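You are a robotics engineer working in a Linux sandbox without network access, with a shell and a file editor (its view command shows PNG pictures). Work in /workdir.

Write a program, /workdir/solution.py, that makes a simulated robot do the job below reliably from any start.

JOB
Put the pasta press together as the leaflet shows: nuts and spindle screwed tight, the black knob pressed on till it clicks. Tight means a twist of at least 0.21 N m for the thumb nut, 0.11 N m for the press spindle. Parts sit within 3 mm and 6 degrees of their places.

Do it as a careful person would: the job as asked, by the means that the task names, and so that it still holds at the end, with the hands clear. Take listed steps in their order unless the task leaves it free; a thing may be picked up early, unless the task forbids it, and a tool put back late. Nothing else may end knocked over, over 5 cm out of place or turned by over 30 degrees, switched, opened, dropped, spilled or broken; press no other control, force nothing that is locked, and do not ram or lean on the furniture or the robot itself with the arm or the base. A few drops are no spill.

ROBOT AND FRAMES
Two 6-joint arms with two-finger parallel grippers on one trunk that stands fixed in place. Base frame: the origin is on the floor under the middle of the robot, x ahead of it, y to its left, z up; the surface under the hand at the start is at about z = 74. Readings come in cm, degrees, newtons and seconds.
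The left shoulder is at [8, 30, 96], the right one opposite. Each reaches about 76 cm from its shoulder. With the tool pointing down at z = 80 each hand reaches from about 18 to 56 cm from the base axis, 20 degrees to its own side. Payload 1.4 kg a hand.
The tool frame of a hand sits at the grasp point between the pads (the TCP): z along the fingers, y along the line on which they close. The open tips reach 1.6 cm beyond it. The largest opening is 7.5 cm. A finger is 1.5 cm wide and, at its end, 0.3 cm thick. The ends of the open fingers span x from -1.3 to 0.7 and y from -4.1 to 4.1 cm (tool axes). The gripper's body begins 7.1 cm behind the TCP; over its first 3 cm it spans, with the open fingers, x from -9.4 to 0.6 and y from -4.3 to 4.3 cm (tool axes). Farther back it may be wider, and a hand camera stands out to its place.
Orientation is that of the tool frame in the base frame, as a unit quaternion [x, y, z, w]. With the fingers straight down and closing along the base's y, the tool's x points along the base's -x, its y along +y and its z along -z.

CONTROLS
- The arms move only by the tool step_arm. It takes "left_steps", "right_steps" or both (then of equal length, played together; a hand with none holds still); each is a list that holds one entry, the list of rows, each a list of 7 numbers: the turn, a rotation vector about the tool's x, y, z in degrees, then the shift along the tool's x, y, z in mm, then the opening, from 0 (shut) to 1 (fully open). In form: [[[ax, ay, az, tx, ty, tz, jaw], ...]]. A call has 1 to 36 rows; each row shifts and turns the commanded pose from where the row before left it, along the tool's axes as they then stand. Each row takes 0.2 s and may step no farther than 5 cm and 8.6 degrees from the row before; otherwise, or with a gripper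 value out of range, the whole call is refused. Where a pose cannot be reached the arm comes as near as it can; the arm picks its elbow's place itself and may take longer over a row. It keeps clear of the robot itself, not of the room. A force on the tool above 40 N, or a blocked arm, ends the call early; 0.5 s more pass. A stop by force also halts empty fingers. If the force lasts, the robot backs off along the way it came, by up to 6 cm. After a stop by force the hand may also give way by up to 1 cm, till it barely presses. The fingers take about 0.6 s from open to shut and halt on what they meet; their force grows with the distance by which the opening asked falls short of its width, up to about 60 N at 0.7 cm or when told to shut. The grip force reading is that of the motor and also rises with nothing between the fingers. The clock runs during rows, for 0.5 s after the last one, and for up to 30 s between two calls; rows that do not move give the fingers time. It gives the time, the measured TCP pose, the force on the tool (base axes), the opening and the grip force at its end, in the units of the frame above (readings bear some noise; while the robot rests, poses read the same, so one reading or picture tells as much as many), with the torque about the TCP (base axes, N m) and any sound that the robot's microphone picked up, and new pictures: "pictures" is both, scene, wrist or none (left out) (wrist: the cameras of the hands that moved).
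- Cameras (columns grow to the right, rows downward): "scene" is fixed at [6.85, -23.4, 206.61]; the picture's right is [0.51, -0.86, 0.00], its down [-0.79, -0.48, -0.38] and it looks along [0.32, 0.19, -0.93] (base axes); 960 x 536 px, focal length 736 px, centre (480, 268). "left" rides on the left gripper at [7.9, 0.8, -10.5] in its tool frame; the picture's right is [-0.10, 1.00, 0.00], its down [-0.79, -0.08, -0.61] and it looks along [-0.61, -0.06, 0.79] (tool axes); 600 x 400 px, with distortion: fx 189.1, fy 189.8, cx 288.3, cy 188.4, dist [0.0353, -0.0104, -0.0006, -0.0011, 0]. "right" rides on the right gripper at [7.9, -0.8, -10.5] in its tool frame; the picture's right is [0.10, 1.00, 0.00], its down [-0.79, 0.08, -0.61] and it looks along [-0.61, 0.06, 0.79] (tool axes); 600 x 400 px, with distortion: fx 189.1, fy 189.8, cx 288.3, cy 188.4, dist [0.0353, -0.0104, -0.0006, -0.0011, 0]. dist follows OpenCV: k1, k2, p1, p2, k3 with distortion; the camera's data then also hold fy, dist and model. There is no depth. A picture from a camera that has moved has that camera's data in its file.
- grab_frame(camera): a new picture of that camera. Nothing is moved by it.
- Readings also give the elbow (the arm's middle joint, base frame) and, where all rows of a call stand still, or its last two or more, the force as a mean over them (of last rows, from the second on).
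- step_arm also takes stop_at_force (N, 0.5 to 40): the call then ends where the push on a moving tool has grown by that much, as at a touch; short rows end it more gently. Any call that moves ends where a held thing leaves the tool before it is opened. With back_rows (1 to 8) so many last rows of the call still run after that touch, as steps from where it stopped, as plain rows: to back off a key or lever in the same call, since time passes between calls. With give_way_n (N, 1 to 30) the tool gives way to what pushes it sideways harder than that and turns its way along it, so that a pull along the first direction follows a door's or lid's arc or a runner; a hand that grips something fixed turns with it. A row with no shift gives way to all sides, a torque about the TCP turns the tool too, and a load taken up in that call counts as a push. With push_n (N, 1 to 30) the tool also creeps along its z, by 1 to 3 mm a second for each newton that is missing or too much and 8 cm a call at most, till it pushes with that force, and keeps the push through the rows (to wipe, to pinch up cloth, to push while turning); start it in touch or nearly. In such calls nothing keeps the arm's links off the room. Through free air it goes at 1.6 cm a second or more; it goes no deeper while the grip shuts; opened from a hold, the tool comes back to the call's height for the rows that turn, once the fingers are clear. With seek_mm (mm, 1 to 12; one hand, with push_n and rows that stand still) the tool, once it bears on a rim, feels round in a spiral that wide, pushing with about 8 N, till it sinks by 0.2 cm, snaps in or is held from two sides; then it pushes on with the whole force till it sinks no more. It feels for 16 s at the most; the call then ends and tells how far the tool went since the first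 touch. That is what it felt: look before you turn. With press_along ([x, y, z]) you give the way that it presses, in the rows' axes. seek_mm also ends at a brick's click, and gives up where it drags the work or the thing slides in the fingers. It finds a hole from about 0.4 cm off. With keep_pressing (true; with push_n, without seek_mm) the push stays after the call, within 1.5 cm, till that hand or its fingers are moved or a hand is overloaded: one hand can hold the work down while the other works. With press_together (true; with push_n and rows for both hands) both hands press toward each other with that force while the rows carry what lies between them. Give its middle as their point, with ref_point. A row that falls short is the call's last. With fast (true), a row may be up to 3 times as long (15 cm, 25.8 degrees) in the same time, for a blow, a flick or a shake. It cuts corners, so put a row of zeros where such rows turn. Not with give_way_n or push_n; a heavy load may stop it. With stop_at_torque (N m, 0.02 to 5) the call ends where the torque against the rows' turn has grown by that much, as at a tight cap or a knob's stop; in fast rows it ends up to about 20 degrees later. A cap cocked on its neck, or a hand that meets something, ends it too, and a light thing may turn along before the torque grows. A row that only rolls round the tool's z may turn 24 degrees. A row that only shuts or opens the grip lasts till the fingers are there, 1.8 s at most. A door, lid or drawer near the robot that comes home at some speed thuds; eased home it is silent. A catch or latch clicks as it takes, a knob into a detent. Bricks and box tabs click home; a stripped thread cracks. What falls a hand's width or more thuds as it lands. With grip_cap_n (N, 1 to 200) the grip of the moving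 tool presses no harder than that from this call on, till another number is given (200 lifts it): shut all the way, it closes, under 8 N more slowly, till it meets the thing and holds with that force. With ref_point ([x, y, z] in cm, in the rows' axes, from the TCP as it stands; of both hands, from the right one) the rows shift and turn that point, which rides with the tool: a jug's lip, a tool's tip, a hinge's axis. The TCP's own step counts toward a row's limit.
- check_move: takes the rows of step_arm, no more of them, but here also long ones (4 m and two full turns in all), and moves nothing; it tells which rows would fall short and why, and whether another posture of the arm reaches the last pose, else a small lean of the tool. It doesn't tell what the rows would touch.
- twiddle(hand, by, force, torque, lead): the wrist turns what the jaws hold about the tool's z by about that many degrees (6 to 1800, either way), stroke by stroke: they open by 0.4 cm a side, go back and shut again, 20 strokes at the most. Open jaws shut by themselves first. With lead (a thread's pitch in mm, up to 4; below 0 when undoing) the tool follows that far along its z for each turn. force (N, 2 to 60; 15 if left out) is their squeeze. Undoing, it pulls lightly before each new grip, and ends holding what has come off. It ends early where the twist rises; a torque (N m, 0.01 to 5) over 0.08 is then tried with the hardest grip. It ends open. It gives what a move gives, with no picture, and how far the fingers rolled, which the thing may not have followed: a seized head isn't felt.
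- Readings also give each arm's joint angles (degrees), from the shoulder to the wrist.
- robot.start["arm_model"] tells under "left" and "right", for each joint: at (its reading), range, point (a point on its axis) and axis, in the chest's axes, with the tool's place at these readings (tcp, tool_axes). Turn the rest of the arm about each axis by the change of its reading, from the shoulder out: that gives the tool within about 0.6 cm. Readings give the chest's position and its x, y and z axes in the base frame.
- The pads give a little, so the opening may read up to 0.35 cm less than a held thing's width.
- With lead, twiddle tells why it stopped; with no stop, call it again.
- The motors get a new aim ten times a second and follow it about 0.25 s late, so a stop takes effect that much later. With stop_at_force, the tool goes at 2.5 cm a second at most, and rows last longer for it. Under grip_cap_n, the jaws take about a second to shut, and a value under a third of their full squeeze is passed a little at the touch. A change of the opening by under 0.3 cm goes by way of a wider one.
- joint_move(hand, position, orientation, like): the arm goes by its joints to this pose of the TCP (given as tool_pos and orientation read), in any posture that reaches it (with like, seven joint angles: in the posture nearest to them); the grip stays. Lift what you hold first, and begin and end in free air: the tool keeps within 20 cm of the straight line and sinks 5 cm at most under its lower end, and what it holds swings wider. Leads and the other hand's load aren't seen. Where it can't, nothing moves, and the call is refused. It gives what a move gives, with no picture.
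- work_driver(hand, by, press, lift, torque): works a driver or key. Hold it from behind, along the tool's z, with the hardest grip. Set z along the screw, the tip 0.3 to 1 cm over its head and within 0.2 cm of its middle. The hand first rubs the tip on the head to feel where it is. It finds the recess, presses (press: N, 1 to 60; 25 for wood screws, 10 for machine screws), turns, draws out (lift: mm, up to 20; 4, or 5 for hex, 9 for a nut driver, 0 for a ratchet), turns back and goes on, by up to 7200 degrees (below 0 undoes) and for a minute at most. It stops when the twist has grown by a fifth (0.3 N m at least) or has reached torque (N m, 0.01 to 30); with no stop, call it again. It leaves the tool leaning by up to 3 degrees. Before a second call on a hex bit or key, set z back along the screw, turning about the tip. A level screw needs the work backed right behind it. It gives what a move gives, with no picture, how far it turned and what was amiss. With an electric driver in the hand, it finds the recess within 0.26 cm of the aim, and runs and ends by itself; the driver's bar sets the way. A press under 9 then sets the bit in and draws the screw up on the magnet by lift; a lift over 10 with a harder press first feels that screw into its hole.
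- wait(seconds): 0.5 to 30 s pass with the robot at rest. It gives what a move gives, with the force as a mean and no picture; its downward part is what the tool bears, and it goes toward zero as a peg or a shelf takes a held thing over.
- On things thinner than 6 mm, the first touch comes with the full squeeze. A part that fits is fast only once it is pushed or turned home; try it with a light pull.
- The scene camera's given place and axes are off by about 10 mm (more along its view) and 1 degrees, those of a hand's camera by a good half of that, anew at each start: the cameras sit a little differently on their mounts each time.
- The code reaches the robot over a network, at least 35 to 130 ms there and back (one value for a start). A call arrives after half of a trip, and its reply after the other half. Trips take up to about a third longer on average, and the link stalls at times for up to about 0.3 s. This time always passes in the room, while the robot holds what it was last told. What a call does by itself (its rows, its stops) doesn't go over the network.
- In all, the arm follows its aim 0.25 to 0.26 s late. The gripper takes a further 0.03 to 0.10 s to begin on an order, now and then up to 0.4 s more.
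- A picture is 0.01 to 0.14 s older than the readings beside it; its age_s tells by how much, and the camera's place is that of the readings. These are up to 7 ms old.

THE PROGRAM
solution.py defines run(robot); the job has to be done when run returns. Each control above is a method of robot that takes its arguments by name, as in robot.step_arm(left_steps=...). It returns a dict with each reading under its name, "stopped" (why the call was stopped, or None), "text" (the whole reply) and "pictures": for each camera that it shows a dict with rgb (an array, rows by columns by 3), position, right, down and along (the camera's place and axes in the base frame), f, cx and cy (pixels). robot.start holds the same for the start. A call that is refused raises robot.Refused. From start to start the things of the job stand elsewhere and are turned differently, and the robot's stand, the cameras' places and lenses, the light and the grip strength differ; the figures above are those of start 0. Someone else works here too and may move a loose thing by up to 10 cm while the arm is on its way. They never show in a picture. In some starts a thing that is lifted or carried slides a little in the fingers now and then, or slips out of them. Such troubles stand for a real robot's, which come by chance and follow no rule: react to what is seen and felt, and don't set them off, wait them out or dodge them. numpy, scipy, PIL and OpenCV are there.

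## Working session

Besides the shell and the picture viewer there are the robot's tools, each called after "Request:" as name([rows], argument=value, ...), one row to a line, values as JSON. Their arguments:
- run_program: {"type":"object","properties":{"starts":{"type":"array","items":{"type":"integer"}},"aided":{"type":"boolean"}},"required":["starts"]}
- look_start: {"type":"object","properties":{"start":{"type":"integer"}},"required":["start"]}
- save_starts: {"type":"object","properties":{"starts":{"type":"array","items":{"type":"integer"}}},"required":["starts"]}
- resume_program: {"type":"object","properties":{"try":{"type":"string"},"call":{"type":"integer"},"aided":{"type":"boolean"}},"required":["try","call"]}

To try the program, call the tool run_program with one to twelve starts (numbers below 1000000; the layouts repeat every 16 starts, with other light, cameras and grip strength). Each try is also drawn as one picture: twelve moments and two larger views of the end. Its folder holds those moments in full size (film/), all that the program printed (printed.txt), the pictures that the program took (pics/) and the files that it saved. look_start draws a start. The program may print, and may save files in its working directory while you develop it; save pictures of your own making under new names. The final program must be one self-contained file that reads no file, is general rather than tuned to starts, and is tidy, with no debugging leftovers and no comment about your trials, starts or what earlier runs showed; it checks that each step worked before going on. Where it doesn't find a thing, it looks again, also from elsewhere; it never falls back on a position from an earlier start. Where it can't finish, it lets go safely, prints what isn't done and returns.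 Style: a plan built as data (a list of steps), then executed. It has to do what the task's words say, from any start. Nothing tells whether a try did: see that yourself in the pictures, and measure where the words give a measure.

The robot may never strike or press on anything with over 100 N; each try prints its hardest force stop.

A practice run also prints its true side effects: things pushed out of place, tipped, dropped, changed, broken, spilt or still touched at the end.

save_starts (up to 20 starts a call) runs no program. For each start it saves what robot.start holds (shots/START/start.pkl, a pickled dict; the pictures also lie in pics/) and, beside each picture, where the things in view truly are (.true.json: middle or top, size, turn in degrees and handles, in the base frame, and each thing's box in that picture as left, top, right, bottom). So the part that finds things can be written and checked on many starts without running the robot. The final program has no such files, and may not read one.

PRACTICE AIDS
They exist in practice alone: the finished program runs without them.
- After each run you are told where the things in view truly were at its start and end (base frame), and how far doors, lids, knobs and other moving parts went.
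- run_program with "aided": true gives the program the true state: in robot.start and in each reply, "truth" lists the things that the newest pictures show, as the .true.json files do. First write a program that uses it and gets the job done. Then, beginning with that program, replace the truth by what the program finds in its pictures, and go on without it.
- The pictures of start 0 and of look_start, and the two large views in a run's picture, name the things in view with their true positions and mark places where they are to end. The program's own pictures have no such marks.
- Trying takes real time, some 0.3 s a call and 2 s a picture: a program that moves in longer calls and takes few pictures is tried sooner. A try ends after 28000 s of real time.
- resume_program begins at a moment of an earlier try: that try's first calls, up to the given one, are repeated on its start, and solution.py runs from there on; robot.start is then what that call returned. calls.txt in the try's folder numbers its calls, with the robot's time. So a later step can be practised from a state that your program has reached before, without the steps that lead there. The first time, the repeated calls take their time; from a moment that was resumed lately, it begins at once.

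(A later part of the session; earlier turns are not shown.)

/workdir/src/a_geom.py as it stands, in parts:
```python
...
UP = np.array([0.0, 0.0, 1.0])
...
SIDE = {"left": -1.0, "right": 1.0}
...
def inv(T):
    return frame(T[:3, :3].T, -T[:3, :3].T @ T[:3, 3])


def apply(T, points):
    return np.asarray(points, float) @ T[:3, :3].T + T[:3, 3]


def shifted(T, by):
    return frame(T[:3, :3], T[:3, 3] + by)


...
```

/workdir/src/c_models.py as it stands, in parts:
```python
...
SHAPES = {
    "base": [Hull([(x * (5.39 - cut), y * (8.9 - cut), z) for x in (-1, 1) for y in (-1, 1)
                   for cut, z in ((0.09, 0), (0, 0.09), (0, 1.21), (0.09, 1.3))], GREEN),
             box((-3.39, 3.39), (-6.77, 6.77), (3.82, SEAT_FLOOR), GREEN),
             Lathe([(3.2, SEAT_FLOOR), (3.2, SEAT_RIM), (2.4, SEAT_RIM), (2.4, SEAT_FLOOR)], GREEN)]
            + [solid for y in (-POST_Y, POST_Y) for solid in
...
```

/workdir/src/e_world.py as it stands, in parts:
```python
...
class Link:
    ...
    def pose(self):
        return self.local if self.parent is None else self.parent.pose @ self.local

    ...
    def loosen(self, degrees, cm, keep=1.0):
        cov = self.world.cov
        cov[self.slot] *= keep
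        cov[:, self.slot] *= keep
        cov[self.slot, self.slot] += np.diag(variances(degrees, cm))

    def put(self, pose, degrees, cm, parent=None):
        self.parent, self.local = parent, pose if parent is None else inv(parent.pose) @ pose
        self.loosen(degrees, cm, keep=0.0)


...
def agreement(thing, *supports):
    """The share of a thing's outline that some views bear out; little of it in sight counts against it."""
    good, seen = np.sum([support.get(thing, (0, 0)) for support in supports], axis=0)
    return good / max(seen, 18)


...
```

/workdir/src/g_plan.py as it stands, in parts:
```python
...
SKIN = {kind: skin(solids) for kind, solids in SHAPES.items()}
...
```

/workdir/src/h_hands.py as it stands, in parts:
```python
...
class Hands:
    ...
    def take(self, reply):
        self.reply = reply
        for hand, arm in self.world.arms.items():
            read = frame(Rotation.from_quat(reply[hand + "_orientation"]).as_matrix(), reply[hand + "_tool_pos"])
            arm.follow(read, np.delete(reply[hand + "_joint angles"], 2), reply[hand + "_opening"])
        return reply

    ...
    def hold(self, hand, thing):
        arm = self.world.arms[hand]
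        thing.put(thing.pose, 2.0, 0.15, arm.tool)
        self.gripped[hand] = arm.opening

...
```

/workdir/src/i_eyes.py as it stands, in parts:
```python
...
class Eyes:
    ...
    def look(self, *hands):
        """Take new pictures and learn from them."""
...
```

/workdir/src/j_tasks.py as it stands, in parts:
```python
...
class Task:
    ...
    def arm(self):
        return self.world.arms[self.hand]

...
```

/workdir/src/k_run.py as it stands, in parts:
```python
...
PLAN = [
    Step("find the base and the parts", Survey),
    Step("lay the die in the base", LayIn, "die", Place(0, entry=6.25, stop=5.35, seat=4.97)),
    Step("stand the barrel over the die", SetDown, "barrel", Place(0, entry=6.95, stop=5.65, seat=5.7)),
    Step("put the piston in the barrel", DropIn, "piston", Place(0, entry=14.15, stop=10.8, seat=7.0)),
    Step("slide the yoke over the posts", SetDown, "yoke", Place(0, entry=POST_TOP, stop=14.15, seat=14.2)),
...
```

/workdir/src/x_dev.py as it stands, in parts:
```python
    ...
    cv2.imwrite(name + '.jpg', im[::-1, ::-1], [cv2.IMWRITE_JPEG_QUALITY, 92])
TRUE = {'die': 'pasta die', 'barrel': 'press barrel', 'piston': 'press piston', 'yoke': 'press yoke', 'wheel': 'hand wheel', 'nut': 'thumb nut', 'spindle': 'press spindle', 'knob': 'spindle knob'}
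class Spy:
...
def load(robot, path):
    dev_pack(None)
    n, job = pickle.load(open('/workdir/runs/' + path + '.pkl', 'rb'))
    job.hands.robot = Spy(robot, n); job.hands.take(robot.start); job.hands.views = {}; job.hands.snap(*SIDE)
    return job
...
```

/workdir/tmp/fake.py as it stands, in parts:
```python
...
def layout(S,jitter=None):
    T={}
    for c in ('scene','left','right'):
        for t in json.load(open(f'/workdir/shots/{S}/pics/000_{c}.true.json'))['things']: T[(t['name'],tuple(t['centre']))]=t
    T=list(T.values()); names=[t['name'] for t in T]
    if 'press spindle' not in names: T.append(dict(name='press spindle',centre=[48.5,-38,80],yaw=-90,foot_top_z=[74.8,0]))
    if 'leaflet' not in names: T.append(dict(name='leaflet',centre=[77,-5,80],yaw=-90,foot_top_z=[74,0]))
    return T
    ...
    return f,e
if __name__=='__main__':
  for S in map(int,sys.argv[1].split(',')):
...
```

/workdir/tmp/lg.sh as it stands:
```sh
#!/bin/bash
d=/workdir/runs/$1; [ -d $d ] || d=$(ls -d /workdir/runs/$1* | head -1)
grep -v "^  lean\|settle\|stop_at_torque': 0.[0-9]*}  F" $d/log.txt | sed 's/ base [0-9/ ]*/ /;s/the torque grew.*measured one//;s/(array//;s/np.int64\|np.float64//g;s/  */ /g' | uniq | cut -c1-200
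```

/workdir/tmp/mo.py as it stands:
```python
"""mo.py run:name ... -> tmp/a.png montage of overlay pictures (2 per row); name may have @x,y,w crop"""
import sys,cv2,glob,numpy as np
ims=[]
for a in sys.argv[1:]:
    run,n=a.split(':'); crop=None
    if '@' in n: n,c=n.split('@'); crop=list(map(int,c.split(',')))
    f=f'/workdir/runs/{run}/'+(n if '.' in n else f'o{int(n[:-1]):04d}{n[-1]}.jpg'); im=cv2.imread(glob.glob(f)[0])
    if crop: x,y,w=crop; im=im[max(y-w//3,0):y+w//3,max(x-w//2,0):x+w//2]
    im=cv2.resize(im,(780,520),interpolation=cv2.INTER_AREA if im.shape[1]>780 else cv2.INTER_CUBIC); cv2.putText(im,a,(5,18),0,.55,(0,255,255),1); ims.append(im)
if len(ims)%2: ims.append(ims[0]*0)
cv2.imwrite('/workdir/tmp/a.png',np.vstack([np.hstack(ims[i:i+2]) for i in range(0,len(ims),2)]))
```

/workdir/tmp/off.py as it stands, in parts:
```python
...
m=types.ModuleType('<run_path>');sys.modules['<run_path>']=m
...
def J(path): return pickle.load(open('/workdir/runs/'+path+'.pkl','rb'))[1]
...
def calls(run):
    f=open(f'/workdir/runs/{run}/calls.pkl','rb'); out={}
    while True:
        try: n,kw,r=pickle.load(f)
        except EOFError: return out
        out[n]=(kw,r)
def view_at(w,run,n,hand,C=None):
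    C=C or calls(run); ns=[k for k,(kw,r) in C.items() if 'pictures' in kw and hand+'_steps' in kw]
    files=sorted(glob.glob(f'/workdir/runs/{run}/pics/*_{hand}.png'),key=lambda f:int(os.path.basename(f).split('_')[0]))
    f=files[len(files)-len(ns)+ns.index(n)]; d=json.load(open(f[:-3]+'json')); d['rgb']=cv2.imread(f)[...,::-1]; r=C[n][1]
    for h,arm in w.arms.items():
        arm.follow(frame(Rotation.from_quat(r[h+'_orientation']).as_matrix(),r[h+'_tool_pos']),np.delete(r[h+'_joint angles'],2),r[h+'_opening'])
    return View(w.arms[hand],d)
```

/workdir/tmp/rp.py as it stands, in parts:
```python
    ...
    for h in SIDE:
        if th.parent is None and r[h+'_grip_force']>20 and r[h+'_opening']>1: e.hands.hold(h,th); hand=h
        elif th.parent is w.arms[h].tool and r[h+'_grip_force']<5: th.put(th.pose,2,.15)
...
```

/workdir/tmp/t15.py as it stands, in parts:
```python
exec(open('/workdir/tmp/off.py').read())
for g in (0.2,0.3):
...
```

```bash
cd /workdir && for s in 32 33 40 42 43 46; do echo "--- $s"; grep -E "stroke|play|heard|== (8|9|10|12|13|14) " runs/028_start$s/log.txt | grep -v "heard.*click.*click" | awk '/stroke/{last2=last; last=$0; next} {if(last){print last2; print last}; last=""; last2=""; print}' | sed 's/  */ /g; s/hand wheel/W/; s/press spindle/S/' | cut -c1-150; done
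```

```text
--- 32
== 8 tighten the right nut
 stroke 16.09 0.08 [0.2]
 stroke 16.07 0.09 [0.41 0.42]
== 9 tighten the left nut

 stroke 15.98 0.07 [0.34 0.35 0.08 0.26 0.89 1.01]
== 10 try the right nut again
 stroke 16.03 0.09 [ 0.09 0.08 -0.04 0.07 0.03 0.15 0.01 -0.17 -0.04 -0.04 -0.04 0.03 0. 0.02 -0.01 -0.02 0.04 0.02 -0.03 0.02 -0.05 -0.02 0.06 0.03 0
 stroke 16.03 0.09 [0.05 0.02 0.45 0.54]
== 12 tighten the spindle
 stroke 11.38 0.08 [0.05 0.05 0.05 0.07 0.05 0.07 0.08 0.03 0.07 0.04 0.03 0.04 0.04 0.06 0.07 0.11 0.03 0.03 0.04 0.08 0.11 0.23 0.17 0.25 0.2 ]
 stroke 11.38 0.08 [0.43 0.8 ]
== 13 put the wheel on the spindle
 play -2 0.05 55.17 [('W', -47.0), ('S', -48.0)]
 play -4 0.04 53.4 [('W', -49.0), ('S', -48.0)]
 play -6 0.04 51.15 [('W', -51.0), ('S', -48.0)]
 play -8 0.06 49.49 [('W', -53.0), ('S', -48.0)]
 play -10 0.06 47.3 [('W', -55.0), ('S', -48.0)]
 play -12 0.1 45.69 [('W', -56.0), ('S', -48.0)]
 play -14 0.2 44.06 [('W', -58.0), ('S', -49.0)]
 play -16 0.63 43.75 [('W', -58.0), ('S', -49.0)]
== 14 press the knob on
 #824 {} heard: snap F [0.0, -0.6, 3.7] M [-0.11, -0.12, 0.07] op 2.08
--- 33
== 8 tighten the right nut
 stroke 16.04 0.07 [0.18]
 stroke 16.0 0.07 [0.09 0.28 0.16 0.15 0.28 0.3 0.36 0.37 0.28 0.3 0.33 0.31 0.35 0.46 0.38 0.27 0.14 0.07 0.26 0.36 0.3 0.31 0.36 0.43 0.62]
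== 9 tighten the left nut

 stroke 15.98 0.06 [0.22 0.19 0.17 0.1 0.23 0.22 0.17 0.18 0.25 0.23 0.24 0.24 0.23 0.2 0.25 0.86 0.75]
== 10 try the right nut again
 stroke 15.98 0.07 [-0.08 0.44 0.21 0.3 -0.03 0.03 0.03 0.06 0.04 0.02 0.01 0.08 0.04 0.02 0.03 0.1 0.04 0.13 0.13 0.17 0.17 0.04 0.26 0.24 0.28 0.18]
 stroke 15.97 0.07 [0.13 0.02 0.2 0.39 0.33 0.44 0.41]
== 12 tighten the spindle
 stroke 11.46 0.07 [0.05]
 stroke 11.4 0.07 [ 0.01 0.06 0.05 0.07 0.04 0.03 -0. 0.03 0.03 0.09 0.02 0.04 0.04 0.11 0.07 0.09 0.12 0.15 0.18 0.22 0.23 0.41 0.53]
== 13 put the wheel on the spindle
 play -2 0.03 47.37 [('W', -46.0), ('S', -49.0)]
 play -4 0.01 45.45 [('W', -48.0), ('S', -49.0)]
 play -6 0.03 43.47 [('W', -50.0), ('S', -49.0)]
 play -8 0.04 41.51 [('W', -52.0), ('S', -49.0)]
 play -10 -0.01 39.66 [('W', -54.0), ('S', -49.0)]
 play -12 0.01 37.51 [('W', -56.0), ('S', -49.0)]
 play -14 0.07 35.48 [('W', -58.0), ('S', -49.0)]
 play -16 0.22 34.22 [('W', -59.0), ('S', -49.0)]
 play -18 0.53 33.56 [('W', -59.0), ('S', -49.0)]
== 14 press the knob on
 #845 {} heard: snap F [1.1, -0.6, -0.9] M [0.11, -0.03, 0.06] op 2.07
--- 40
 #528 {} heard: thud|stopped in row 11 (right hand): the held thing left the tool; the commanded pose is now the measured one F [2.7, 0.4, 1.0] M [-0.
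== 8 tighten the right nut
 stroke 16.04 0.07 [0.08]
 stroke 16.03 0.07 [0.13 0.12 0.13 0.27 0.45 0.3 0.45 0.42]
== 9 tighten the left nut

 stroke 16.0 0.08 [0.17 0.13 0.15 0.16 0.35 0.25 0.26 0.29 0.32 0.38 0.42 0.54]
== 10 try the right nut again

 stroke 16.02 0.07 [0.38 0.87 0.94]
== 12 tighten the spindle
 stroke 11.38 0.07 [0.02 0.07 0.06 0.05 0.08 0.07 0.03 0.06 0.05 0. 0.07 0.05 0.04 0.08 0.01 0.02 0.06 0.06 0.11 0.04 0.12 0.1 0.2 0.23 0.24]
 stroke 11.37 0.07 [0.31 0.55]
== 13 put the wheel on the spindle
 play -2 0.02 54.98 [('W', -48.0), ('S', -50.0)]
 play -4 0.03 52.86 [('W', -50.0), ('S', -50.0)]
 play -6 -0.0 50.98 [('W', -52.0), ('S', -50.0)]
 play -8 0.02 49.05 [('W', -54.0), ('S', -50.0)]
 play -10 0.06 46.78 [('W', -56.0), ('S', -50.0)]
 play -12 0.06 44.93 [('W', -58.0), ('S', -50.0)]
 play -14 0.11 43.47 [('W', -59.0), ('S', -50.0)]
 play -16 0.53 42.96 [('W', -60.0), ('S', -50.0)]
== 14 press the knob on
 #1037 {} heard: snap F [0.2, -0.5, 5.7] M [0.02, -0.02, 0.01] op 2.05
--- 42
== 8 tighten the right nut
 stroke 16.06 0.08 [-0.01 0.03 -0.01]
 stroke 16.03 0.08 [0.08 0.09 0.12 0.16 0.23 0.55 0.53]
== 9 tighten the left nut

 stroke 15.97 0.06 [0.18 0.1 0.28 0.42 0.86]
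== 10 try the right nut again
 stroke 16.01 0.08 [-0.08 0.03 0.27 -0.03 0.04 0.05 0.04 0.09 0.04 0.09 0.08 0.08 0.07 0.09 0.06 0.1 0.09 0.13 0.11 0.17]
 stroke 16.01 0.08 [0.62 0.48]
== 12 tighten the spindle
 stroke 11.44 0.08 [0.07 0.04 0.04 0.08 0.08 0.14]
 stroke 11.38 0.08 [ 0.09 0.04 0.03 0.07 0.04 0.05 -0.01 0.09 0.05 0.07 0.03 0.01 0.05 0.06 0.08 0.06 0.08 0.08 0.16 0.18 0.19 0.22 0.23 0.56 0.72]
== 13 put the wheel on the spindle
 play -2 0.03 54.95 [('W', -45.0), ('S', -50.0)]
 play -4 0.03 53.38 [('W', -46.0), ('S', -50.0)]
 play -6 -0.02 51.01 [('W', -49.0), ('S', -50.0)]
 play -8 0.05 49.15 [('W', -51.0), ('S', -50.0)]
 play -10 0.07 47.09 [('W', -53.0), ('S', -50.0)]
 play -12 0.05 44.84 [('W', -55.0), ('S', -50.0)]
 play -14 0.04 43.0 [('W', -57.0), ('S', -50.0)]
 play -16 0.14 41.52 [('W', -58.0), ('S', -50.0)]
 play -18 0.32 40.59 [('W', -59.0), ('S', -50.0)]
== 14 press the knob on
 #1105 {} heard: snap F [2.0, -2.1, 3.4] M [-0.1, -0.05, 0.06] op 2.07
--- 43
== 8 tighten the right nut
 stroke 16.01 0.07 [ 0.1 0.02 0.02 0.04 0.02 0.06 0.08 0.08 0.05 0.06 0.01 -0.01 0.07 0.02 0.04 0.04 0.08]
 stroke 15.99 0.07 [0.1 0.08 0.13 0.06 0.1 0.18 0.19 0.36 0.45 0.5 ]
== 9 tighten the left nut

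 stroke 15.99 0.06 [0.13 0.13 0.09 0.09 0.19 0.17 0.25 0.21 0.4 0.29 0.38 0.33 0.34 0.32 0.35 0.2 0.04 0.33 0.44 0.48]
== 10 try the right nut again

 stroke 16.0 0.07 [0.74 0.79]
== 12 tighten the spindle
 stroke 11.47 0.07 [0.01]
 stroke 11.4 0.07 [0.07 0.07 0.05 0.05 0.07 0.06 0.08 0.06 0.03 0.03 0.03 0.06 0.05 0.05 0.08 0.15 0.16 0.17 0.18 0.27 0.49 0.7 ]
== 13 put the wheel on the spindle
 play -2 0.01 42.29 [('W', -47.0), ('S', -50.0)]
 play -4 0.03 40.49 [('W', -49.0), ('S', -50.0)]
 play -6 0.04 38.68 [('W', -51.0), ('S', -50.0)]
 play -8 0.06 36.56 [('W', -53.0), ('S', -50.0)]
 play -10 0.02 34.8 [('W', -54.0), ('S', -50.0)]
 play -12 -0.02 32.73 [('W', -56.0), ('S', -50.0)]
 play -14 0.03 30.56 [('W', -59.0), ('S', -50.0)]
 play -16 0.2 29.58 [('W', -59.0), ('S', -50.0)]
 play -18 0.45 28.06 [('W', -60.0), ('S', -50.0)]
== 14 press the knob on
 #833 {} heard: snap F [-1.8, 1.7, 1.7] M [0.01, -0.15, -0.02] op 2.06
--- 46
== 8 tighten the right nut
 stroke 16.0 0.07 [0.04 0.1 0.05 0.07 0.11 0.13 0.09 0.08 0.08 0.13 0.09 0.1 0.1 0.07 0.09 0.17 0.1 0.1 0.18 0.11 0.22 0.26 0.12]
 stroke 16.0 0.07 [0.06 0.14 0.16 0.15 0.17 0.22 0.23 0.29 0.51 0.38 0.45 0.47]
== 9 tighten the left nut

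 stroke 15.99 0.07 [0.07 0.24 0.46 0.74]
== 10 try the right nut again

 stroke 16.0 0.07 [0.5 0.53]
== 12 tighten the spindle
 stroke 11.39 0.07 [0.04 0.1 0.03 0.09 0.07 0.06 0.04 0.03 0.01 0.07 0.06 0.04 0.03 0.07 0.09 0.06 0.06 0.05 0.1 0.08 0.12 0.16 0.22 0.19 0.21]
 stroke 11.39 0.07 [0.53 0.63]
== 13 put the wheel on the spindle
 play -2 0.08 63.15 [('W', 2.0), ('S', -49.0)]
 play -4 0.31 62.09 [('W', 1.0), ('S', -49.0)]
== 14 press the knob on
 #836 {} heard: snap F [-3.7, 2.5, 1.2] M [0.0, -0.18, 0.04] op 2.08
```

```bash
cd /workdir && tmp/lg.sh 028_start42 | sed -n '/== 11/,/== 12/p' | head -50
```

```text
== 11 set the spindle in the yoke
 grip 2.02 right 30 -10.7 29.58
 #574 look spindle [ -1.53 -33.05 0.8 ] [-0. 0.] 80/94 true [ -1.5 -33. 0.8] 0 -90.0
 #576 look spindle [ -1.54 -33.06 0.8 ] [-0. 0.] 95/103 true [ -1.5 -33. 0.8] 0 -90.0
 #578 look spindle [ -1.54 -33.03 0.8 ] [-0. 0.] 105/116 true [ -1.5 -33. 0.8] 0 -90.0
 #580 look spindle [ -1.54 -33.03 0.8 ] [-0. 0.] 106/119 true [ -1.5 -33. 0.8] 0 -90.0
 pick error [-0.14 -0.07 -0.07 -2.16 0.85 -0.77]
 #584 look spindle [ -1.42 -33.08 5.14] [-2.2 1.4] 103/128 true [ -1.5 -32.9 5.1] 1 -90.0
 #588 look spindle [ 0.47 0.16 17.52] [2.7 1.6] 38/65 66/116 true [ 0. -0.1 17.6] 3 -49.0
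 #592 look spindle [ 0.06 -0.01 17.02] [-1. -0.3] 29/65 72/116 true [-0.7 -0.4 17.2] 0 -50.0
 enter [ 0.05 -0.03 16.14] [-2.1, -1.4, -1.3]
 enter [ 0.04 0.18 16.2 ] [1.5, 0.5, 0.7]
 #598 look spindle [-0.2 -0.07 16.28] [-0.4 -0.1] 25/62 53/103 true [-0.9 -0.5 16.4] 0 -50.0
 enter [-0.2 -0.07 16.28] [-1.2, -0.3, -0.1]
 #599 look spindle [-0.21 -0.06 16.29] [-0.4 -0.2] 27/61 57/103 true [-0.9 -0.5 16.4] 0 -50.0
 #601 look spindle [-0.07 0.02 16.73] [ 0. -0.4] 36/61 68/116 true [-0.7 -0.4 16.8] 1 -50.0
 #605 look spindle [-0.04 -0.16 16.74] [-0.2 0.3] 32/62 65/115 true [-0.6 -0.5 16.9] 1 -50.0
 #609 look spindle [-0.14 0.05 16.56] [-0.1 -0.4] 27/67 72/116 true [-0.6 -0.3 16.8] 1 -50.0
 #613 look spindle [ 0.11 0.01 16.74] [-0.9 -0.6] 42/64 76/114 true [-0.4 -0.3 16.9] 1 -50.0
 enter [ 0.04 0.05 16.1 ] [-1.7, -0.8, -1.3]
 enter [ 0.07 0.03 16.11] [0.3, 0.0, 0.7]
 #619 look spindle [-0.29 -0.24 16.2 ] [-0.7 -0.4] 19/50 85/109 true [-0.7 -0.5 16.4] 2 -50.0
 enter [-0.29 -0.24 16.2 ] [-1.2, -1.6, -0.7]
 #620 look spindle [-0.27 -0.22 16.24] [-1.3 -0.8] 30/52 87/108 true [-0.7 -0.5 16.4] 2 -50.0
 #623 look spindle [-0.05 -0.04 16.75] [0.5 0.2] 32/58 84/116 true [-0.3 -0.2 16.8] 4 -50.0
 #626 look spindle [-0.05 -0.01 16.81] [0.4 0.4] 37/59 81/115 true [-0.3 -0.2 16.9] 3 -50.0
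 enter [ 0.16 -0.04 16.22] [3.6, 1.9, 0.2]
 enter [ 0.08 0. 16.13] [1.8, -0.2, 3.1]
 #632 look spindle [-0.48 -0.33 16.19] [-0.3 0.5] 28/55 79/104 true [-0.9 -0.5 16.4] 3 -50.0
 enter [-0.48 -0.33 16.19] [0.3, -0.5, 0.6]
TROUBLE the spindle does not go in
 #638 look spindle [ 0.32 0.41 17.95] [-1. -0.7] 41/64 63/114 true [-0.5 -0.1 18. ] 3 -50.0
 #641 look spindle [ 0.16 -0.15 16.94] [0.2 0.3] 30/61 64/115 true [-0.6 -0.6 17. ] 4 -50.0
 #645 look spindle [ 0.01 0.01 16.88] [0.4 0.3] 32/60 58/113 true [-0.8 -0.4 17. ] 4 -50.0
 enter [ 0.07 0.04 16.22] [2.4, 0.6, 0.3]
 enter [ 0.08 0.05 16.13] [1.2, 0.3, 1.8]
 #651 look spindle [-0.21 -0.17 16.23] [-0.4 -0.1] 37/59 58/104 true [-1.1 -0.7 16.3] 3 -50.0
 enter [-0.21 -0.17 16.23] [-0.5, -0.7, 0.8]
 #652 look spindle [-0.16 -0.17 16.22] [-0.7 -0.1] 33/55 54/103 true [-1.1 -0.7 16.3] 3 -50.0
 #654 look spindle [-0.09 -0.09 16.61] [-0.4 0.1] 29/64 57/107 true [-0.9 -0.6 16.7] 4 -50.0
 #657 look spindle [ 0.02 -0.04 16.97] [0.4 0.1] 32/63 60/111 true [-0.8 -0.5 17. ] 4 -50.0
 enter [ 0.11 0.09 16.23] [1.6, 0.6, 0.3]
 enter [ 0.18 -0.1 16.12] [-4.8, -0.6, -1.6]
 #663 look spindle [-0.22 -0.34 16.21] [0.1 0.6] 34/57 55/104 true [-1.2 -0.9 16.3] 4 -50.0
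 enter [-0.22 -0.34 16.21] [0.6, 0.4, 2.7]
 #664 look spindle [-0.2 -0.34 16.23] [-0.1 0.5] 30/56 55/103 true [-1.2 -0.9 16.3] 4 -50.0
 #668 look spindle [ 0.15 -0.04 16.83] [-1. -0.1] 29/64 57/110 true [-0.9 -0.6 16.9] 3 -50.0
 #672 look spindle [ 0.05 -0.04 17.16] [-0.7 -0.1] 38/67 67/112 true [-0.9 -0.6 17.2] 4 -50.0
 #676 look spindle [-0.06 -0.03 16.85] [0.1 0.2] 31/62 65/114 true [-1. -0.5 16.8] 5 -50.0
 enter [ 0.04 -0.11 16.27] [2.0, 1.9, 0.7]
```

```bash
cd /workdir && python tmp/mo.py 028_start42:584r 028_start42:588r 028_start42:588l 028_start42:592r 028_start42:592l 028_start42:645l && grep -E "#(584|588|592|598|645) " runs/028_start42/log.txt
```

```text
  #584 look spindle [ -1.42 -33.08   5.14] [-2.2  1.4]  103/128 base 70/74 true [ -1.5 -32.9   5.1] 1 -90.0
  #588 look spindle [ 0.47  0.16 17.52] [2.7 1.6]  38/65 66/116 base 147/187 97/126 true [ 0.  -0.1 17.6] 3 -49.0
  #592 look spindle [ 0.06 -0.01 17.02] [-1.  -0.3]  29/65 72/116 base 157/190 106/153 true [-0.7 -0.4 17.2] 0 -50.0
  #598 look spindle [-0.2  -0.07 16.28] [-0.4 -0.1]  25/62 53/103 base 154/193 122/164 true [-0.9 -0.5 16.4] 0 -50.0
  #645 look spindle [ 0.01  0.01 16.88] [0.4 0.3]  32/60 58/113 base 150/190 123/158 true [-0.8 -0.4 17. ] 4 -50.0
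```

View /workdir/tmp/a.png

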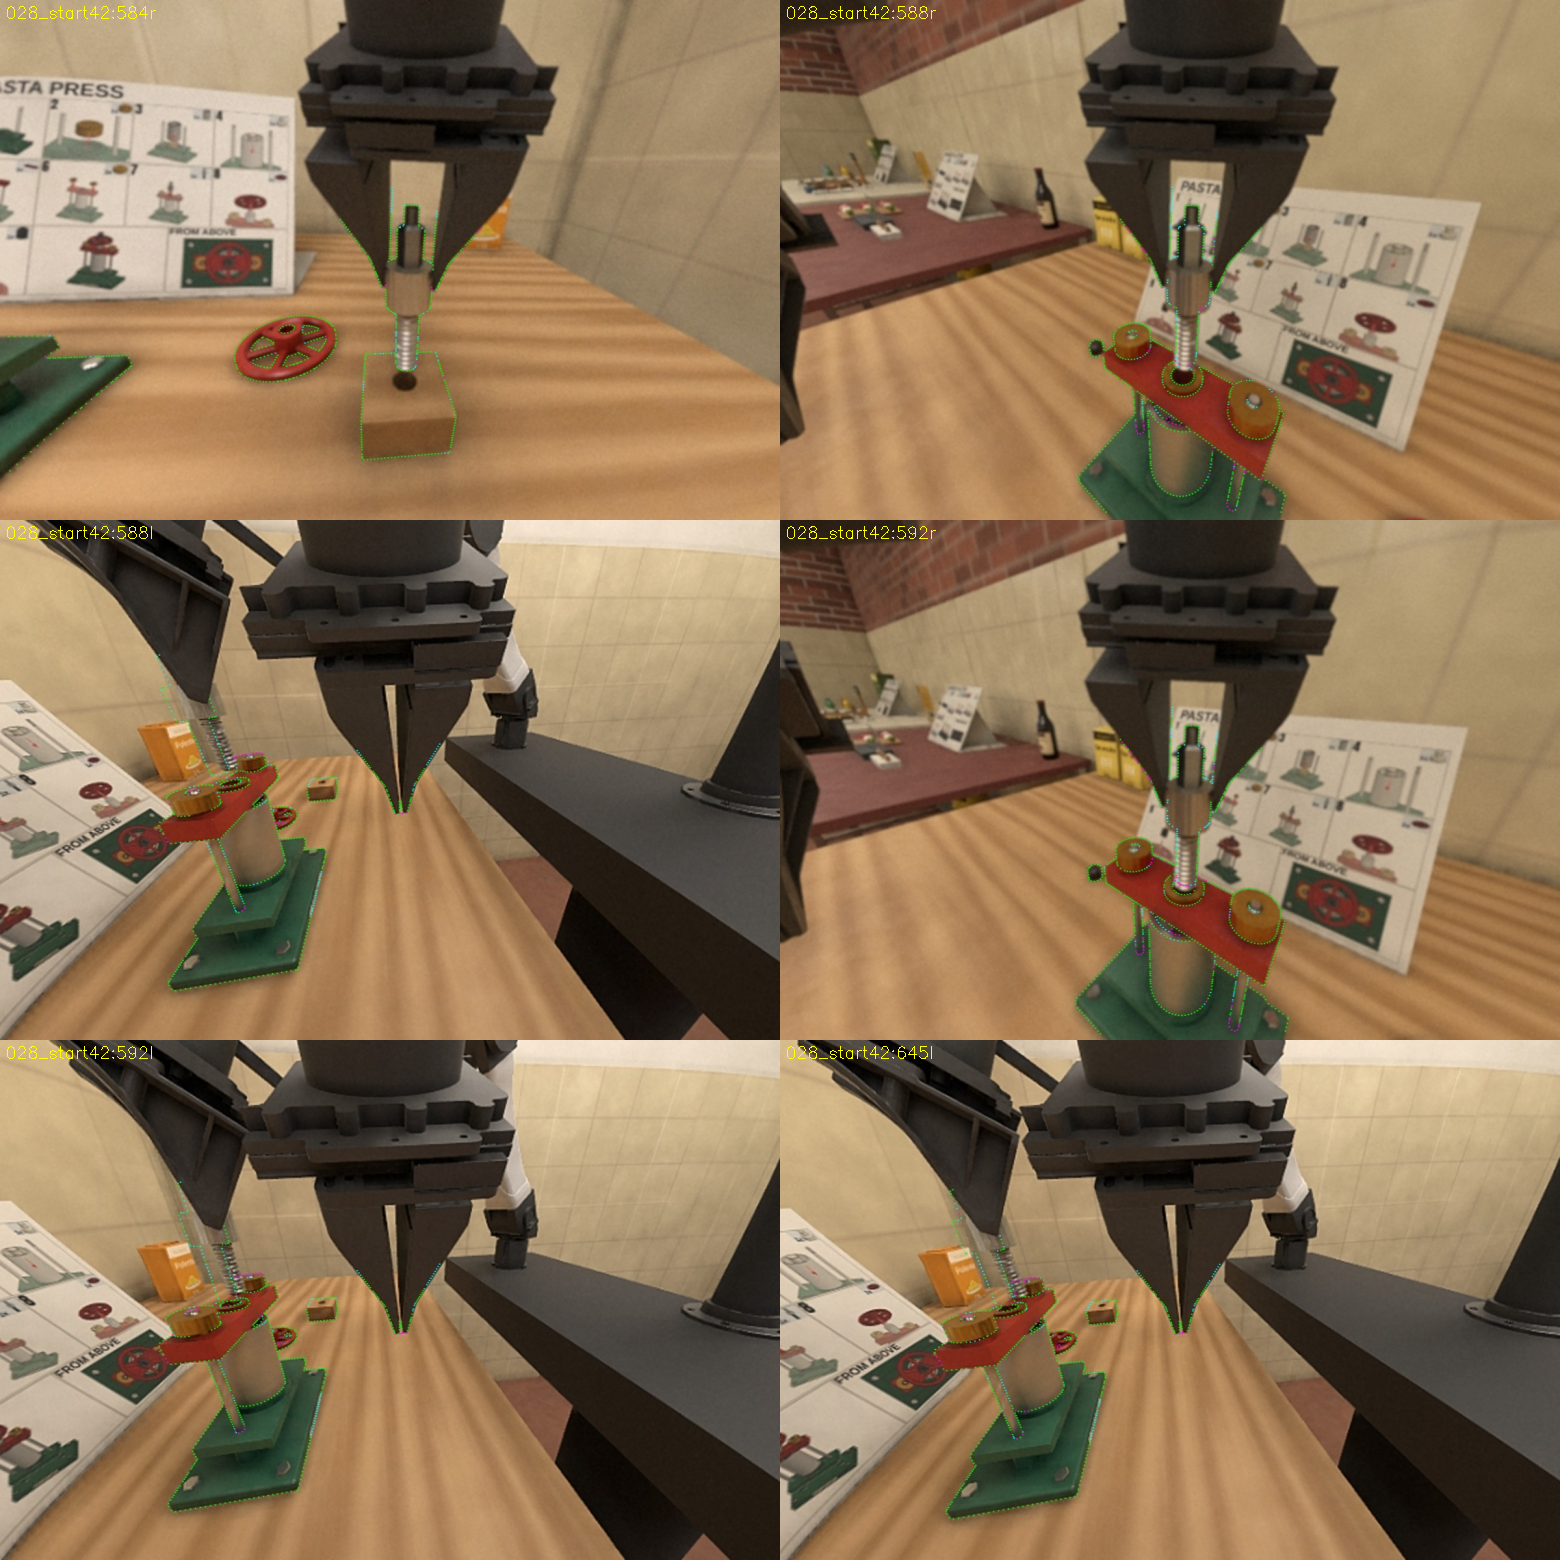

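```bash
cd /workdir && ls runs | tail -40 | tr '\n' ' '; python - <<'E'
import pickle
f=open('/workdir/runs/028_start42/calls.pkl','rb')
while True:
    n,kw,r=pickle.load(f)
    if n==592:
        for t in r['truth']: print(t)
        break
E
grep SAVED runs/028_start42/log.txt | tr '\n' ';'; df -h /workdir | tail -1; du -sh runs
```

```text
007_start0 008_start0 009_start0 010_start0 011_start0 012_start0 013_start0 013_start3 013_start5 014_start0 014_start5 015_start3 016_start0 016_start5 017_start5 018_start5 019_start5 020_start5 021_start5 022_start5 023_start5 024_start5 025_start5 026_start5 027_start0 027_start1 027_start10 027_start13 028_start32 028_start33 028_start34 028_start36 028_start38 028_start39 028_start40 028_start41 028_start42 028_start43 028_start45 028_start46 {'name': 'pasta die', 'centre': [50.0, -5.0, 80.0], 'size': [4.6, 4.6, 2.0], 'yaw': -94.0, 'tilt': 0, 'foot_top_z': [79.0, 81.0]}
{'name': 'press barrel', 'centre': [50.0, -5.0, 84.0], 'size': [5.6, 5.6, 8.5], 'yaw': -70.0, 'tilt': 0, 'foot_top_z': [79.7, 88.2]}
{'name': 'press piston', 'centre': [50.0, -5.0, 83.1], 'size': [4.6, 4.6, 4.2], 'yaw': -69.0, 'tilt': 0, 'foot_top_z': [81.0, 85.2]}
{'name': 'press yoke', 'centre': [50.0, -5.0, 89.3], 'size': [13.8, 3.6, 2.2], 'yaw': -90.0, 'tilt': 0, 'foot_top_z': [88.2, 90.4]}
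{'name': 'hand wheel', 'centre': [57.0, -26.9, 75.1], 'size': [9.4, 9.4, 2.3], 'yaw': -92.0, 'tilt': 0, 'foot_top_z': [74.0, 76.3]}
{'name': 'thumb nut', 'centre': [50.0, 0.2, 90.8], 'size': [3.0, 3.0, 1.6], 'yaw': 130.0, 'tilt': 0, 'foot_top_z': [90.0, 91.6]}
{'name': 'thumb nut', 'centre': [50.0, -10.2, 90.8], 'size': [3.0, 3.0, 1.6], 'yaw': -14.0, 'tilt': 0, 'foot_top_z': [90.0, 91.6]}
{'name': 'press spindle', 'centre': [49.3, -5.4, 96.7], 'size': [2.8, 2.8, 11.0], 'yaw': -50.0, 'tilt': 0, 'foot_top_z': [91.2, 102.2]}
{'name': 'spindle knob', 'centre': [57.5, 17.8, 75.0], 'size': [2.2, 2.2, 2.1], 'yaw': -86.0, 'tilt': 0, 'foot_top_z': [74.0, 76.1]}
{'name': 'leaflet', 'centre': [76.9, -2.8, 87.3], 'size': [42.0, 19.3, 26.5], 'yaw': -88.0, 'tilt': 0, 'foot_top_z': [74.0, 100.5]}
SAVED s1 call 9 t 13.1;SAVED s2 call 51 t 144.9;SAVED s3 call 85 t 232.7;SAVED s4 call 123 t 324.8;SAVED s5 call 159 t 403.4;SAVED s6 call 193 t 476.2;SAVED s7 call 343 t 813.6;SAVED s8 call 372 t 865.3;SAVED s9 call 506 t 1188.7;SAVED s10 call 526 t 1220.9;SAVED s11 call 569 t 1285.2;SAVED s12 call 863 t 2022.5;SAVED s13 call 1018 t 2365.2;SAVED s14 call 1072 t 2456.9;SAVED s15 call 1114 t 2561.6;SAVED s16 call 1117 t 2576.5;/dev/vda        252G  4.2G   78G   6% /
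2.7G	runs
```

```bash
cd /workdir && cat > tmp/bench.py <<'E'
"""bench.py tag [code] : replays the looks of all placing steps, prints errors of the held part"""
exec(open('/workdir/tmp/off.py').read())
import re,multiprocessing
RUNS=[os.path.basename(d) for d in sorted(glob.glob('/workdir/runs/028_*'))]; STEPS=[1,2,3,4,5,7,11,13,14]; OLD=False; MAXL=7; V=False
for a in sys.argv[1:]: exec(a)
def one(job):
    run,k=job
    saved={a:int(b) for a,b in re.findall(r'SAVED (\w+) call (\d+)',open(f'/workdir/runs/{run}/log.txt').read())}
    if f's{k}' not in saved: return None
    first,last=saved[f's{k}']+1,saved.get(f's{k+1}',saved.get('failed'))
    if last is None: return None
    C=calls(run); e=J(f'{run}/s{k}'); w=e.world; part=PLAN[k].part; th=w.things[part]; e.part=part
    for t in w.things.values(): t.solids=SHAPES[t.kind]
    class R: n=0
    e.hands.robot=R; m.overlay=lambda *a:None; notes=[]
    m.note=lambda *a:notes.append((R.n,)+a); m.dev_look=lambda *a:None
    out=[]; both=0; t0=time.time(); hand=None; moved=False
    by=-5*round(w.trunk.pose[1,3]/5+50*w.trunk.pose[1,0]/5)
    for n in range(first,last+1):
        kw,r=C[n]; R.n=n; prev={h:w.arms[h].read for h in SIDE}; e.hands.take(r)
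        for h in SIDE:
            if th.parent is None and r[h+'_grip_force']>20 and r[h+'_opening']>1: e.hands.hold(h,th); hand=h
        if hand and (r[hand+'_grip_force']<5 or r[hand+'_opening']<1): break
        if hand and np.linalg.norm(prev[hand][:3,3]-w.arms[hand].read[:3,3])>6: moved=True
        if 'pictures' in kw:
            hs=[k[:-6] for k in kw if k.endswith('_steps')]
            e.hands.snap=lambda *hs:[view_at(w,run,n,h,C) for h in hs]
            if OLD:
                if moved: th.loosen(3,.25)
                views=e.look(*hs)
            else:
                hs.sort(key=lambda h:h!=hand); views=e.look(*hs)
                if moved and hasattr(e,'find_in_hand'): e.find_in_hand(th,views)
            moved=False
            T=[np.subtract(t['centre'],(50,by,74)) for t in r.get('truth',[]) if t['name']==TRUE[th.kind]]
            if not T: continue
            mid=apply(th.pose,UP*SKIN[th.kind][:,2].max()/2); t=min(T,key=lambda t:np.linalg.norm(t-mid))
            if hand is None:
                if np.linalg.norm(t-mid)>1: th.put(shifted(th.pose,(t-mid)*[1,1,0]),(0,0,5),(.2,.2,0))
                continue
            views.sort(key=lambda v:v.arm.hand!=hand)
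            out.append((n,len(hs),mid-t,apply(inv(w.arms[hand].tool.pose),t),[agreement(th,v.support) for v in views],np.degrees(np.arccos(th.pose[2,2]))))
            both+=len(hs)==2
            if both>=MAXL: break
    return run,part,out,notes,time.time()-t0
if __name__=='__main__':
    allE=[]
    with multiprocessing.Pool(2) as p:
        for res in p.imap(one,[(r,k) for k in STEPS for r in RUNS]):
            if not res or not res[2]: continue
            run,part,out,notes,dt=res; E=np.array([o[2] for o in out if o[1]==2]).reshape(-1,3)
            if not len(E): continue
            xy=np.linalg.norm(E[:,:2],axis=1); allE+=list(xy); L=np.array([o[3] for o in out]); A=np.array([o[4] for o in out if o[1]==2])
            print(run[:3],run[9:],part[:9].ljust(9),'xy',' '.join('%2.0f'%(x*100) for x in xy).ljust(21),'z%3.0f'%(100*np.abs(E[:,2]).max()),'slide',((L[1]-L[0])*100).round().astype(int),'agr %.2f | %.2f %.2f'%(out[0][4][0],*A[:2].mean(0)),'%ds'%dt,*notes[:3],flush=True)
            if V:
                for o in out: print('    ',*o)
    a=np.array(allE); print('rms',np.sqrt((a**2).mean()),'>0.2:',(a>.2).mean(),'>0.3:',(a>.3).mean())
E
export OMP_NUM_THREADS=1; time python tmp/bench.py OLD=True MAXL=4 2>&1 | tee tmp/bench_old.txt
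```

```text
028 32 die       xy  4  3  7  4           z 13 slide [ 8  4 -8] agr 0.86 | 0.67 0.87 4s
028 33 die       xy  4  4  8 10           z  6 slide [ 13  -6 -15] agr 0.74 | 0.91 0.87 4s
028 34 die       xy  5  7  6  3           z  4 slide [  9  -7 -23] agr 0.83 | 0.92 0.78 4s
028 36 die       xy  4  5  3  5           z  4 slide [13  0 -3] agr 0.82 | 0.74 0.71 3s
028 38 die       xy  6  5  5  5           z  7 slide [ 17   6 -18] agr 0.59 | 0.92 0.72 4s
028 39 die       xy  4  4  3  3           z  5 slide [ 16 -14 -18] agr 0.41 | 0.63 0.69 4s
028 40 die       xy  6  3  9  1           z  9 slide [ 15 -14 -17] agr 0.55 | 0.86 0.79 4s
028 41 die       xy  7  6  2  1           z  6 slide [ 11  19 -10] agr 0.74 | 0.83 0.83 5s
028 42 die       xy  6  4  6  8           z 11 slide [19  9 -3] agr 0.93 | 0.96 0.66 5s
028 43 die       xy  1  8  4  2           z  8 slide [ 12  -6 -10] agr 0.58 | 0.88 0.77 5s
028 45 die       xy  5  7  6  9           z 10 slide [ 18   9 -18] agr 0.56 | 0.78 0.74 8s
028 46 die       xy  5  5  3  8           z  7 slide [ 17  -9 -21] agr 0.89 | 0.87 0.82 4s
028 32 barrel    xy  5  5  5  4           z  5 slide [  2  24 -20] agr 0.86 | 0.80 0.94 3s
028 33 barrel    xy  6  5  6  3           z  4 slide [13 -4 -9] agr 0.80 | 0.85 0.91 3s
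028 40 barrel    xy 10 13 11  5           z 11 slide [ -3  12 -15] agr 0.86 | 0.83 0.92 3s
028 42 barrel    xy  7  9  7 10           z  5 slide [  6  18 -10] agr 0.88 | 0.80 0.82 3s
028 43 barrel    xy  4  6  5  7           z  7 slide [ 1 -9 -9] agr 0.89 | 0.83 0.89 2s
028 46 barrel    xy  1  5  5  4           z  6 slide [ 4  5 -7] agr 0.82 | 0.80 0.88 3s
028 32 piston    xy  7  5  5  8           z  8 slide [  8  15 -26] agr 0.99 | 0.86 0.75 3s
028 33 piston    xy  9  6  8  4           z  7 slide [  7  21 -25] agr 0.99 | 0.89 0.72 2s
028 40 piston    xy  7  6  9  3           z  3 slide [ 13   6 -21] agr 0.98 | 0.85 0.75 2s
028 42 piston    xy  2  4  5  6           z  9 slide [ 13   1 -10] agr 0.97 | 0.55 0.81 3s
028 43 piston    xy  7  7  2  3           z  8 slide [ 13  12 -18] agr 0.93 | 0.91 0.56 4s
028 46 piston    xy  4  5  4  5           z  6 slide [ 12   6 -16] agr 0.99 | 0.53 0.67 3s
028 32 yoke      xy  9  4  6  1           z  5 slide [  0   9 -10] agr 0.85 | 0.66 0.81 3s
028 33 yoke      xy  7  2  1  3           z  5 slide [-19 -19  -3] agr 0.70 | 0.70 0.83 2s
028 42 yoke      xy  1  8  2  2           z  3 slide [ 5 -5  5] agr 0.49 | 0.71 0.71 4s
028 43 yoke      xy  7  6  7  7           z  5 slide [16  3 -9] agr 0.69 | 0.65 0.80 3s
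028 46 yoke      xy  9  4  3  3           z  4 slide [  9 -14   3] agr 0.87 | 0.85 0.83 3s
028 32 left nut  xy  7  3  2  2           z 13 slide [ 10  21 -13] agr 0.74 | 0.82 0.79 3s
028 33 left nut  xy 21  6  2  2           z 14 slide [  8  -6 -15] agr 1.00 | 0.92 0.55 4s
028 40 left nut  xy 72 136 19  9          z 58 slide [10 10  2] agr 0.78 | 0.05 0.62 21s (214, '  SLID?', [(np.int64(19), np.int64(31)), (np.int64(0), np.int64(80))]) (216, '  SLID?', [(np.int64(20), np.int64(41)), (np.int64(1), np.int64(41))]) (220, '  SLID?', [(np.int64(4), np.int64(33)), (np.int64(3), np.int64(59))])
028 42 left nut  xy  8  4  6  5           z 12 slide [ 5 17 -4] agr 0.68 | 0.88 0.71 4s
028 43 left nut  xy  9  3  8  4           z  8 slide [ 7 17  1] agr 0.93 | 0.95 0.87 5s
028 46 left nut  xy  7  2  4  2           z 13 slide [10 -5 -8] agr 0.98 | 0.97 0.70 3s
028 32 right nut xy 16  4  6  2           z  4 slide [-2 -1 -8] agr 0.95 | 0.82 0.72 5s
028 33 right nut xy  8  4  3  3           z  7 slide [-5 11 -1] agr 0.99 | 0.98 0.81 4s
028 42 right nut xy  7  2  6  3           z  5 slide [-13   0   5] agr 0.62 | 0.66 0.84 4s
028 43 right nut xy 17  3  5  3           z  3 slide [-3 -1  7] agr 0.87 | 0.75 0.62 5s
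028 46 right nut xy  5  8  1  1           z  4 slide [-1 -6 -4] agr 0.98 | 0.99 0.91 5s
028 32 spindle   xy  6  7  8  3           z  6 slide [-2  0 10] agr 0.85 | 0.87 0.89 3s
028 33 spindle   xy  6  6  2  6           z  8 slide [  9  -1 -12] agr 0.88 | 0.70 0.83 4s
028 40 spindle   xy  1  4 10  6           z  7 slide [ 5  1 -3] agr 0.89 | 0.85 0.88 3s
028 42 spindle   xy 83 76 78 77           z 21 slide [ 8 -2 -7] agr 0.81 | 0.59 0.52 3s
028 43 spindle   xy  4  7  5  5           z  6 slide [ 5 -6 -2] agr 0.83 | 0.90 0.87 3s
028 46 spindle   xy  2  5  6  2           z  4 slide [ -2 -10  -3] agr 0.90 | 0.84 0.87 2s
028 32 wheel     xy  4  9  3  5           z  6 slide [ 2 -6  0] agr 0.90 | 0.90 0.90 3s
028 33 wheel     xy  6  5  8  2           z  8 slide [ 2 -5 -1] agr 0.93 | 0.82 0.83 4s
028 40 wheel     xy  4  5  2  4           z  4 slide [-8  2  1] agr 0.87 | 0.87 0.88 3s
028 42 wheel     xy  7  4  9  6           z 10 slide [ -1 -15  -3] agr 0.84 | 0.77 0.82 4s
028 43 wheel     xy  3  3  2  3           z  4 slide [-3 -8  5] agr 0.90 | 0.89 0.87 3s
028 46 wheel     xy  3  2  3  8           z  5 slide [-5 -5 -6] agr 0.95 | 0.91 0.79 4s
028 32 knob      xy  3  2  7  7           z  4 slide [ 20   8 -17] agr 1.00 | 0.98 1.00 6s
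028 33 knob      xy  2  3  6              z  8 slide [ 16   3 -16] agr 0.94 | 0.97 0.94 5s
028 40 knob      xy  0  3  2  4           z  1 slide [ 0  6 -5] agr 0.85 | 0.94 0.91 5s
028 42 knob      xy  4  4  2  6           z  3 slide [ 2 20 -8] agr 0.97 | 1.00 0.94 4s
028 43 knob      xy  1  5  4  6           z  5 slide [-1 22 -1] agr 0.97 | 0.93 0.84 3s
028 46 knob      xy  7  1  3  4           z  5 slide [5 2 6] agr 1.00 | 0.88 0.90 4s
rms 0.1558663790723917 >0.2: 0.030303030303030304 >0.3: 0.025974025974025976
real	2m16.990s
user	4m26.364s
sys	0m1.257s
```

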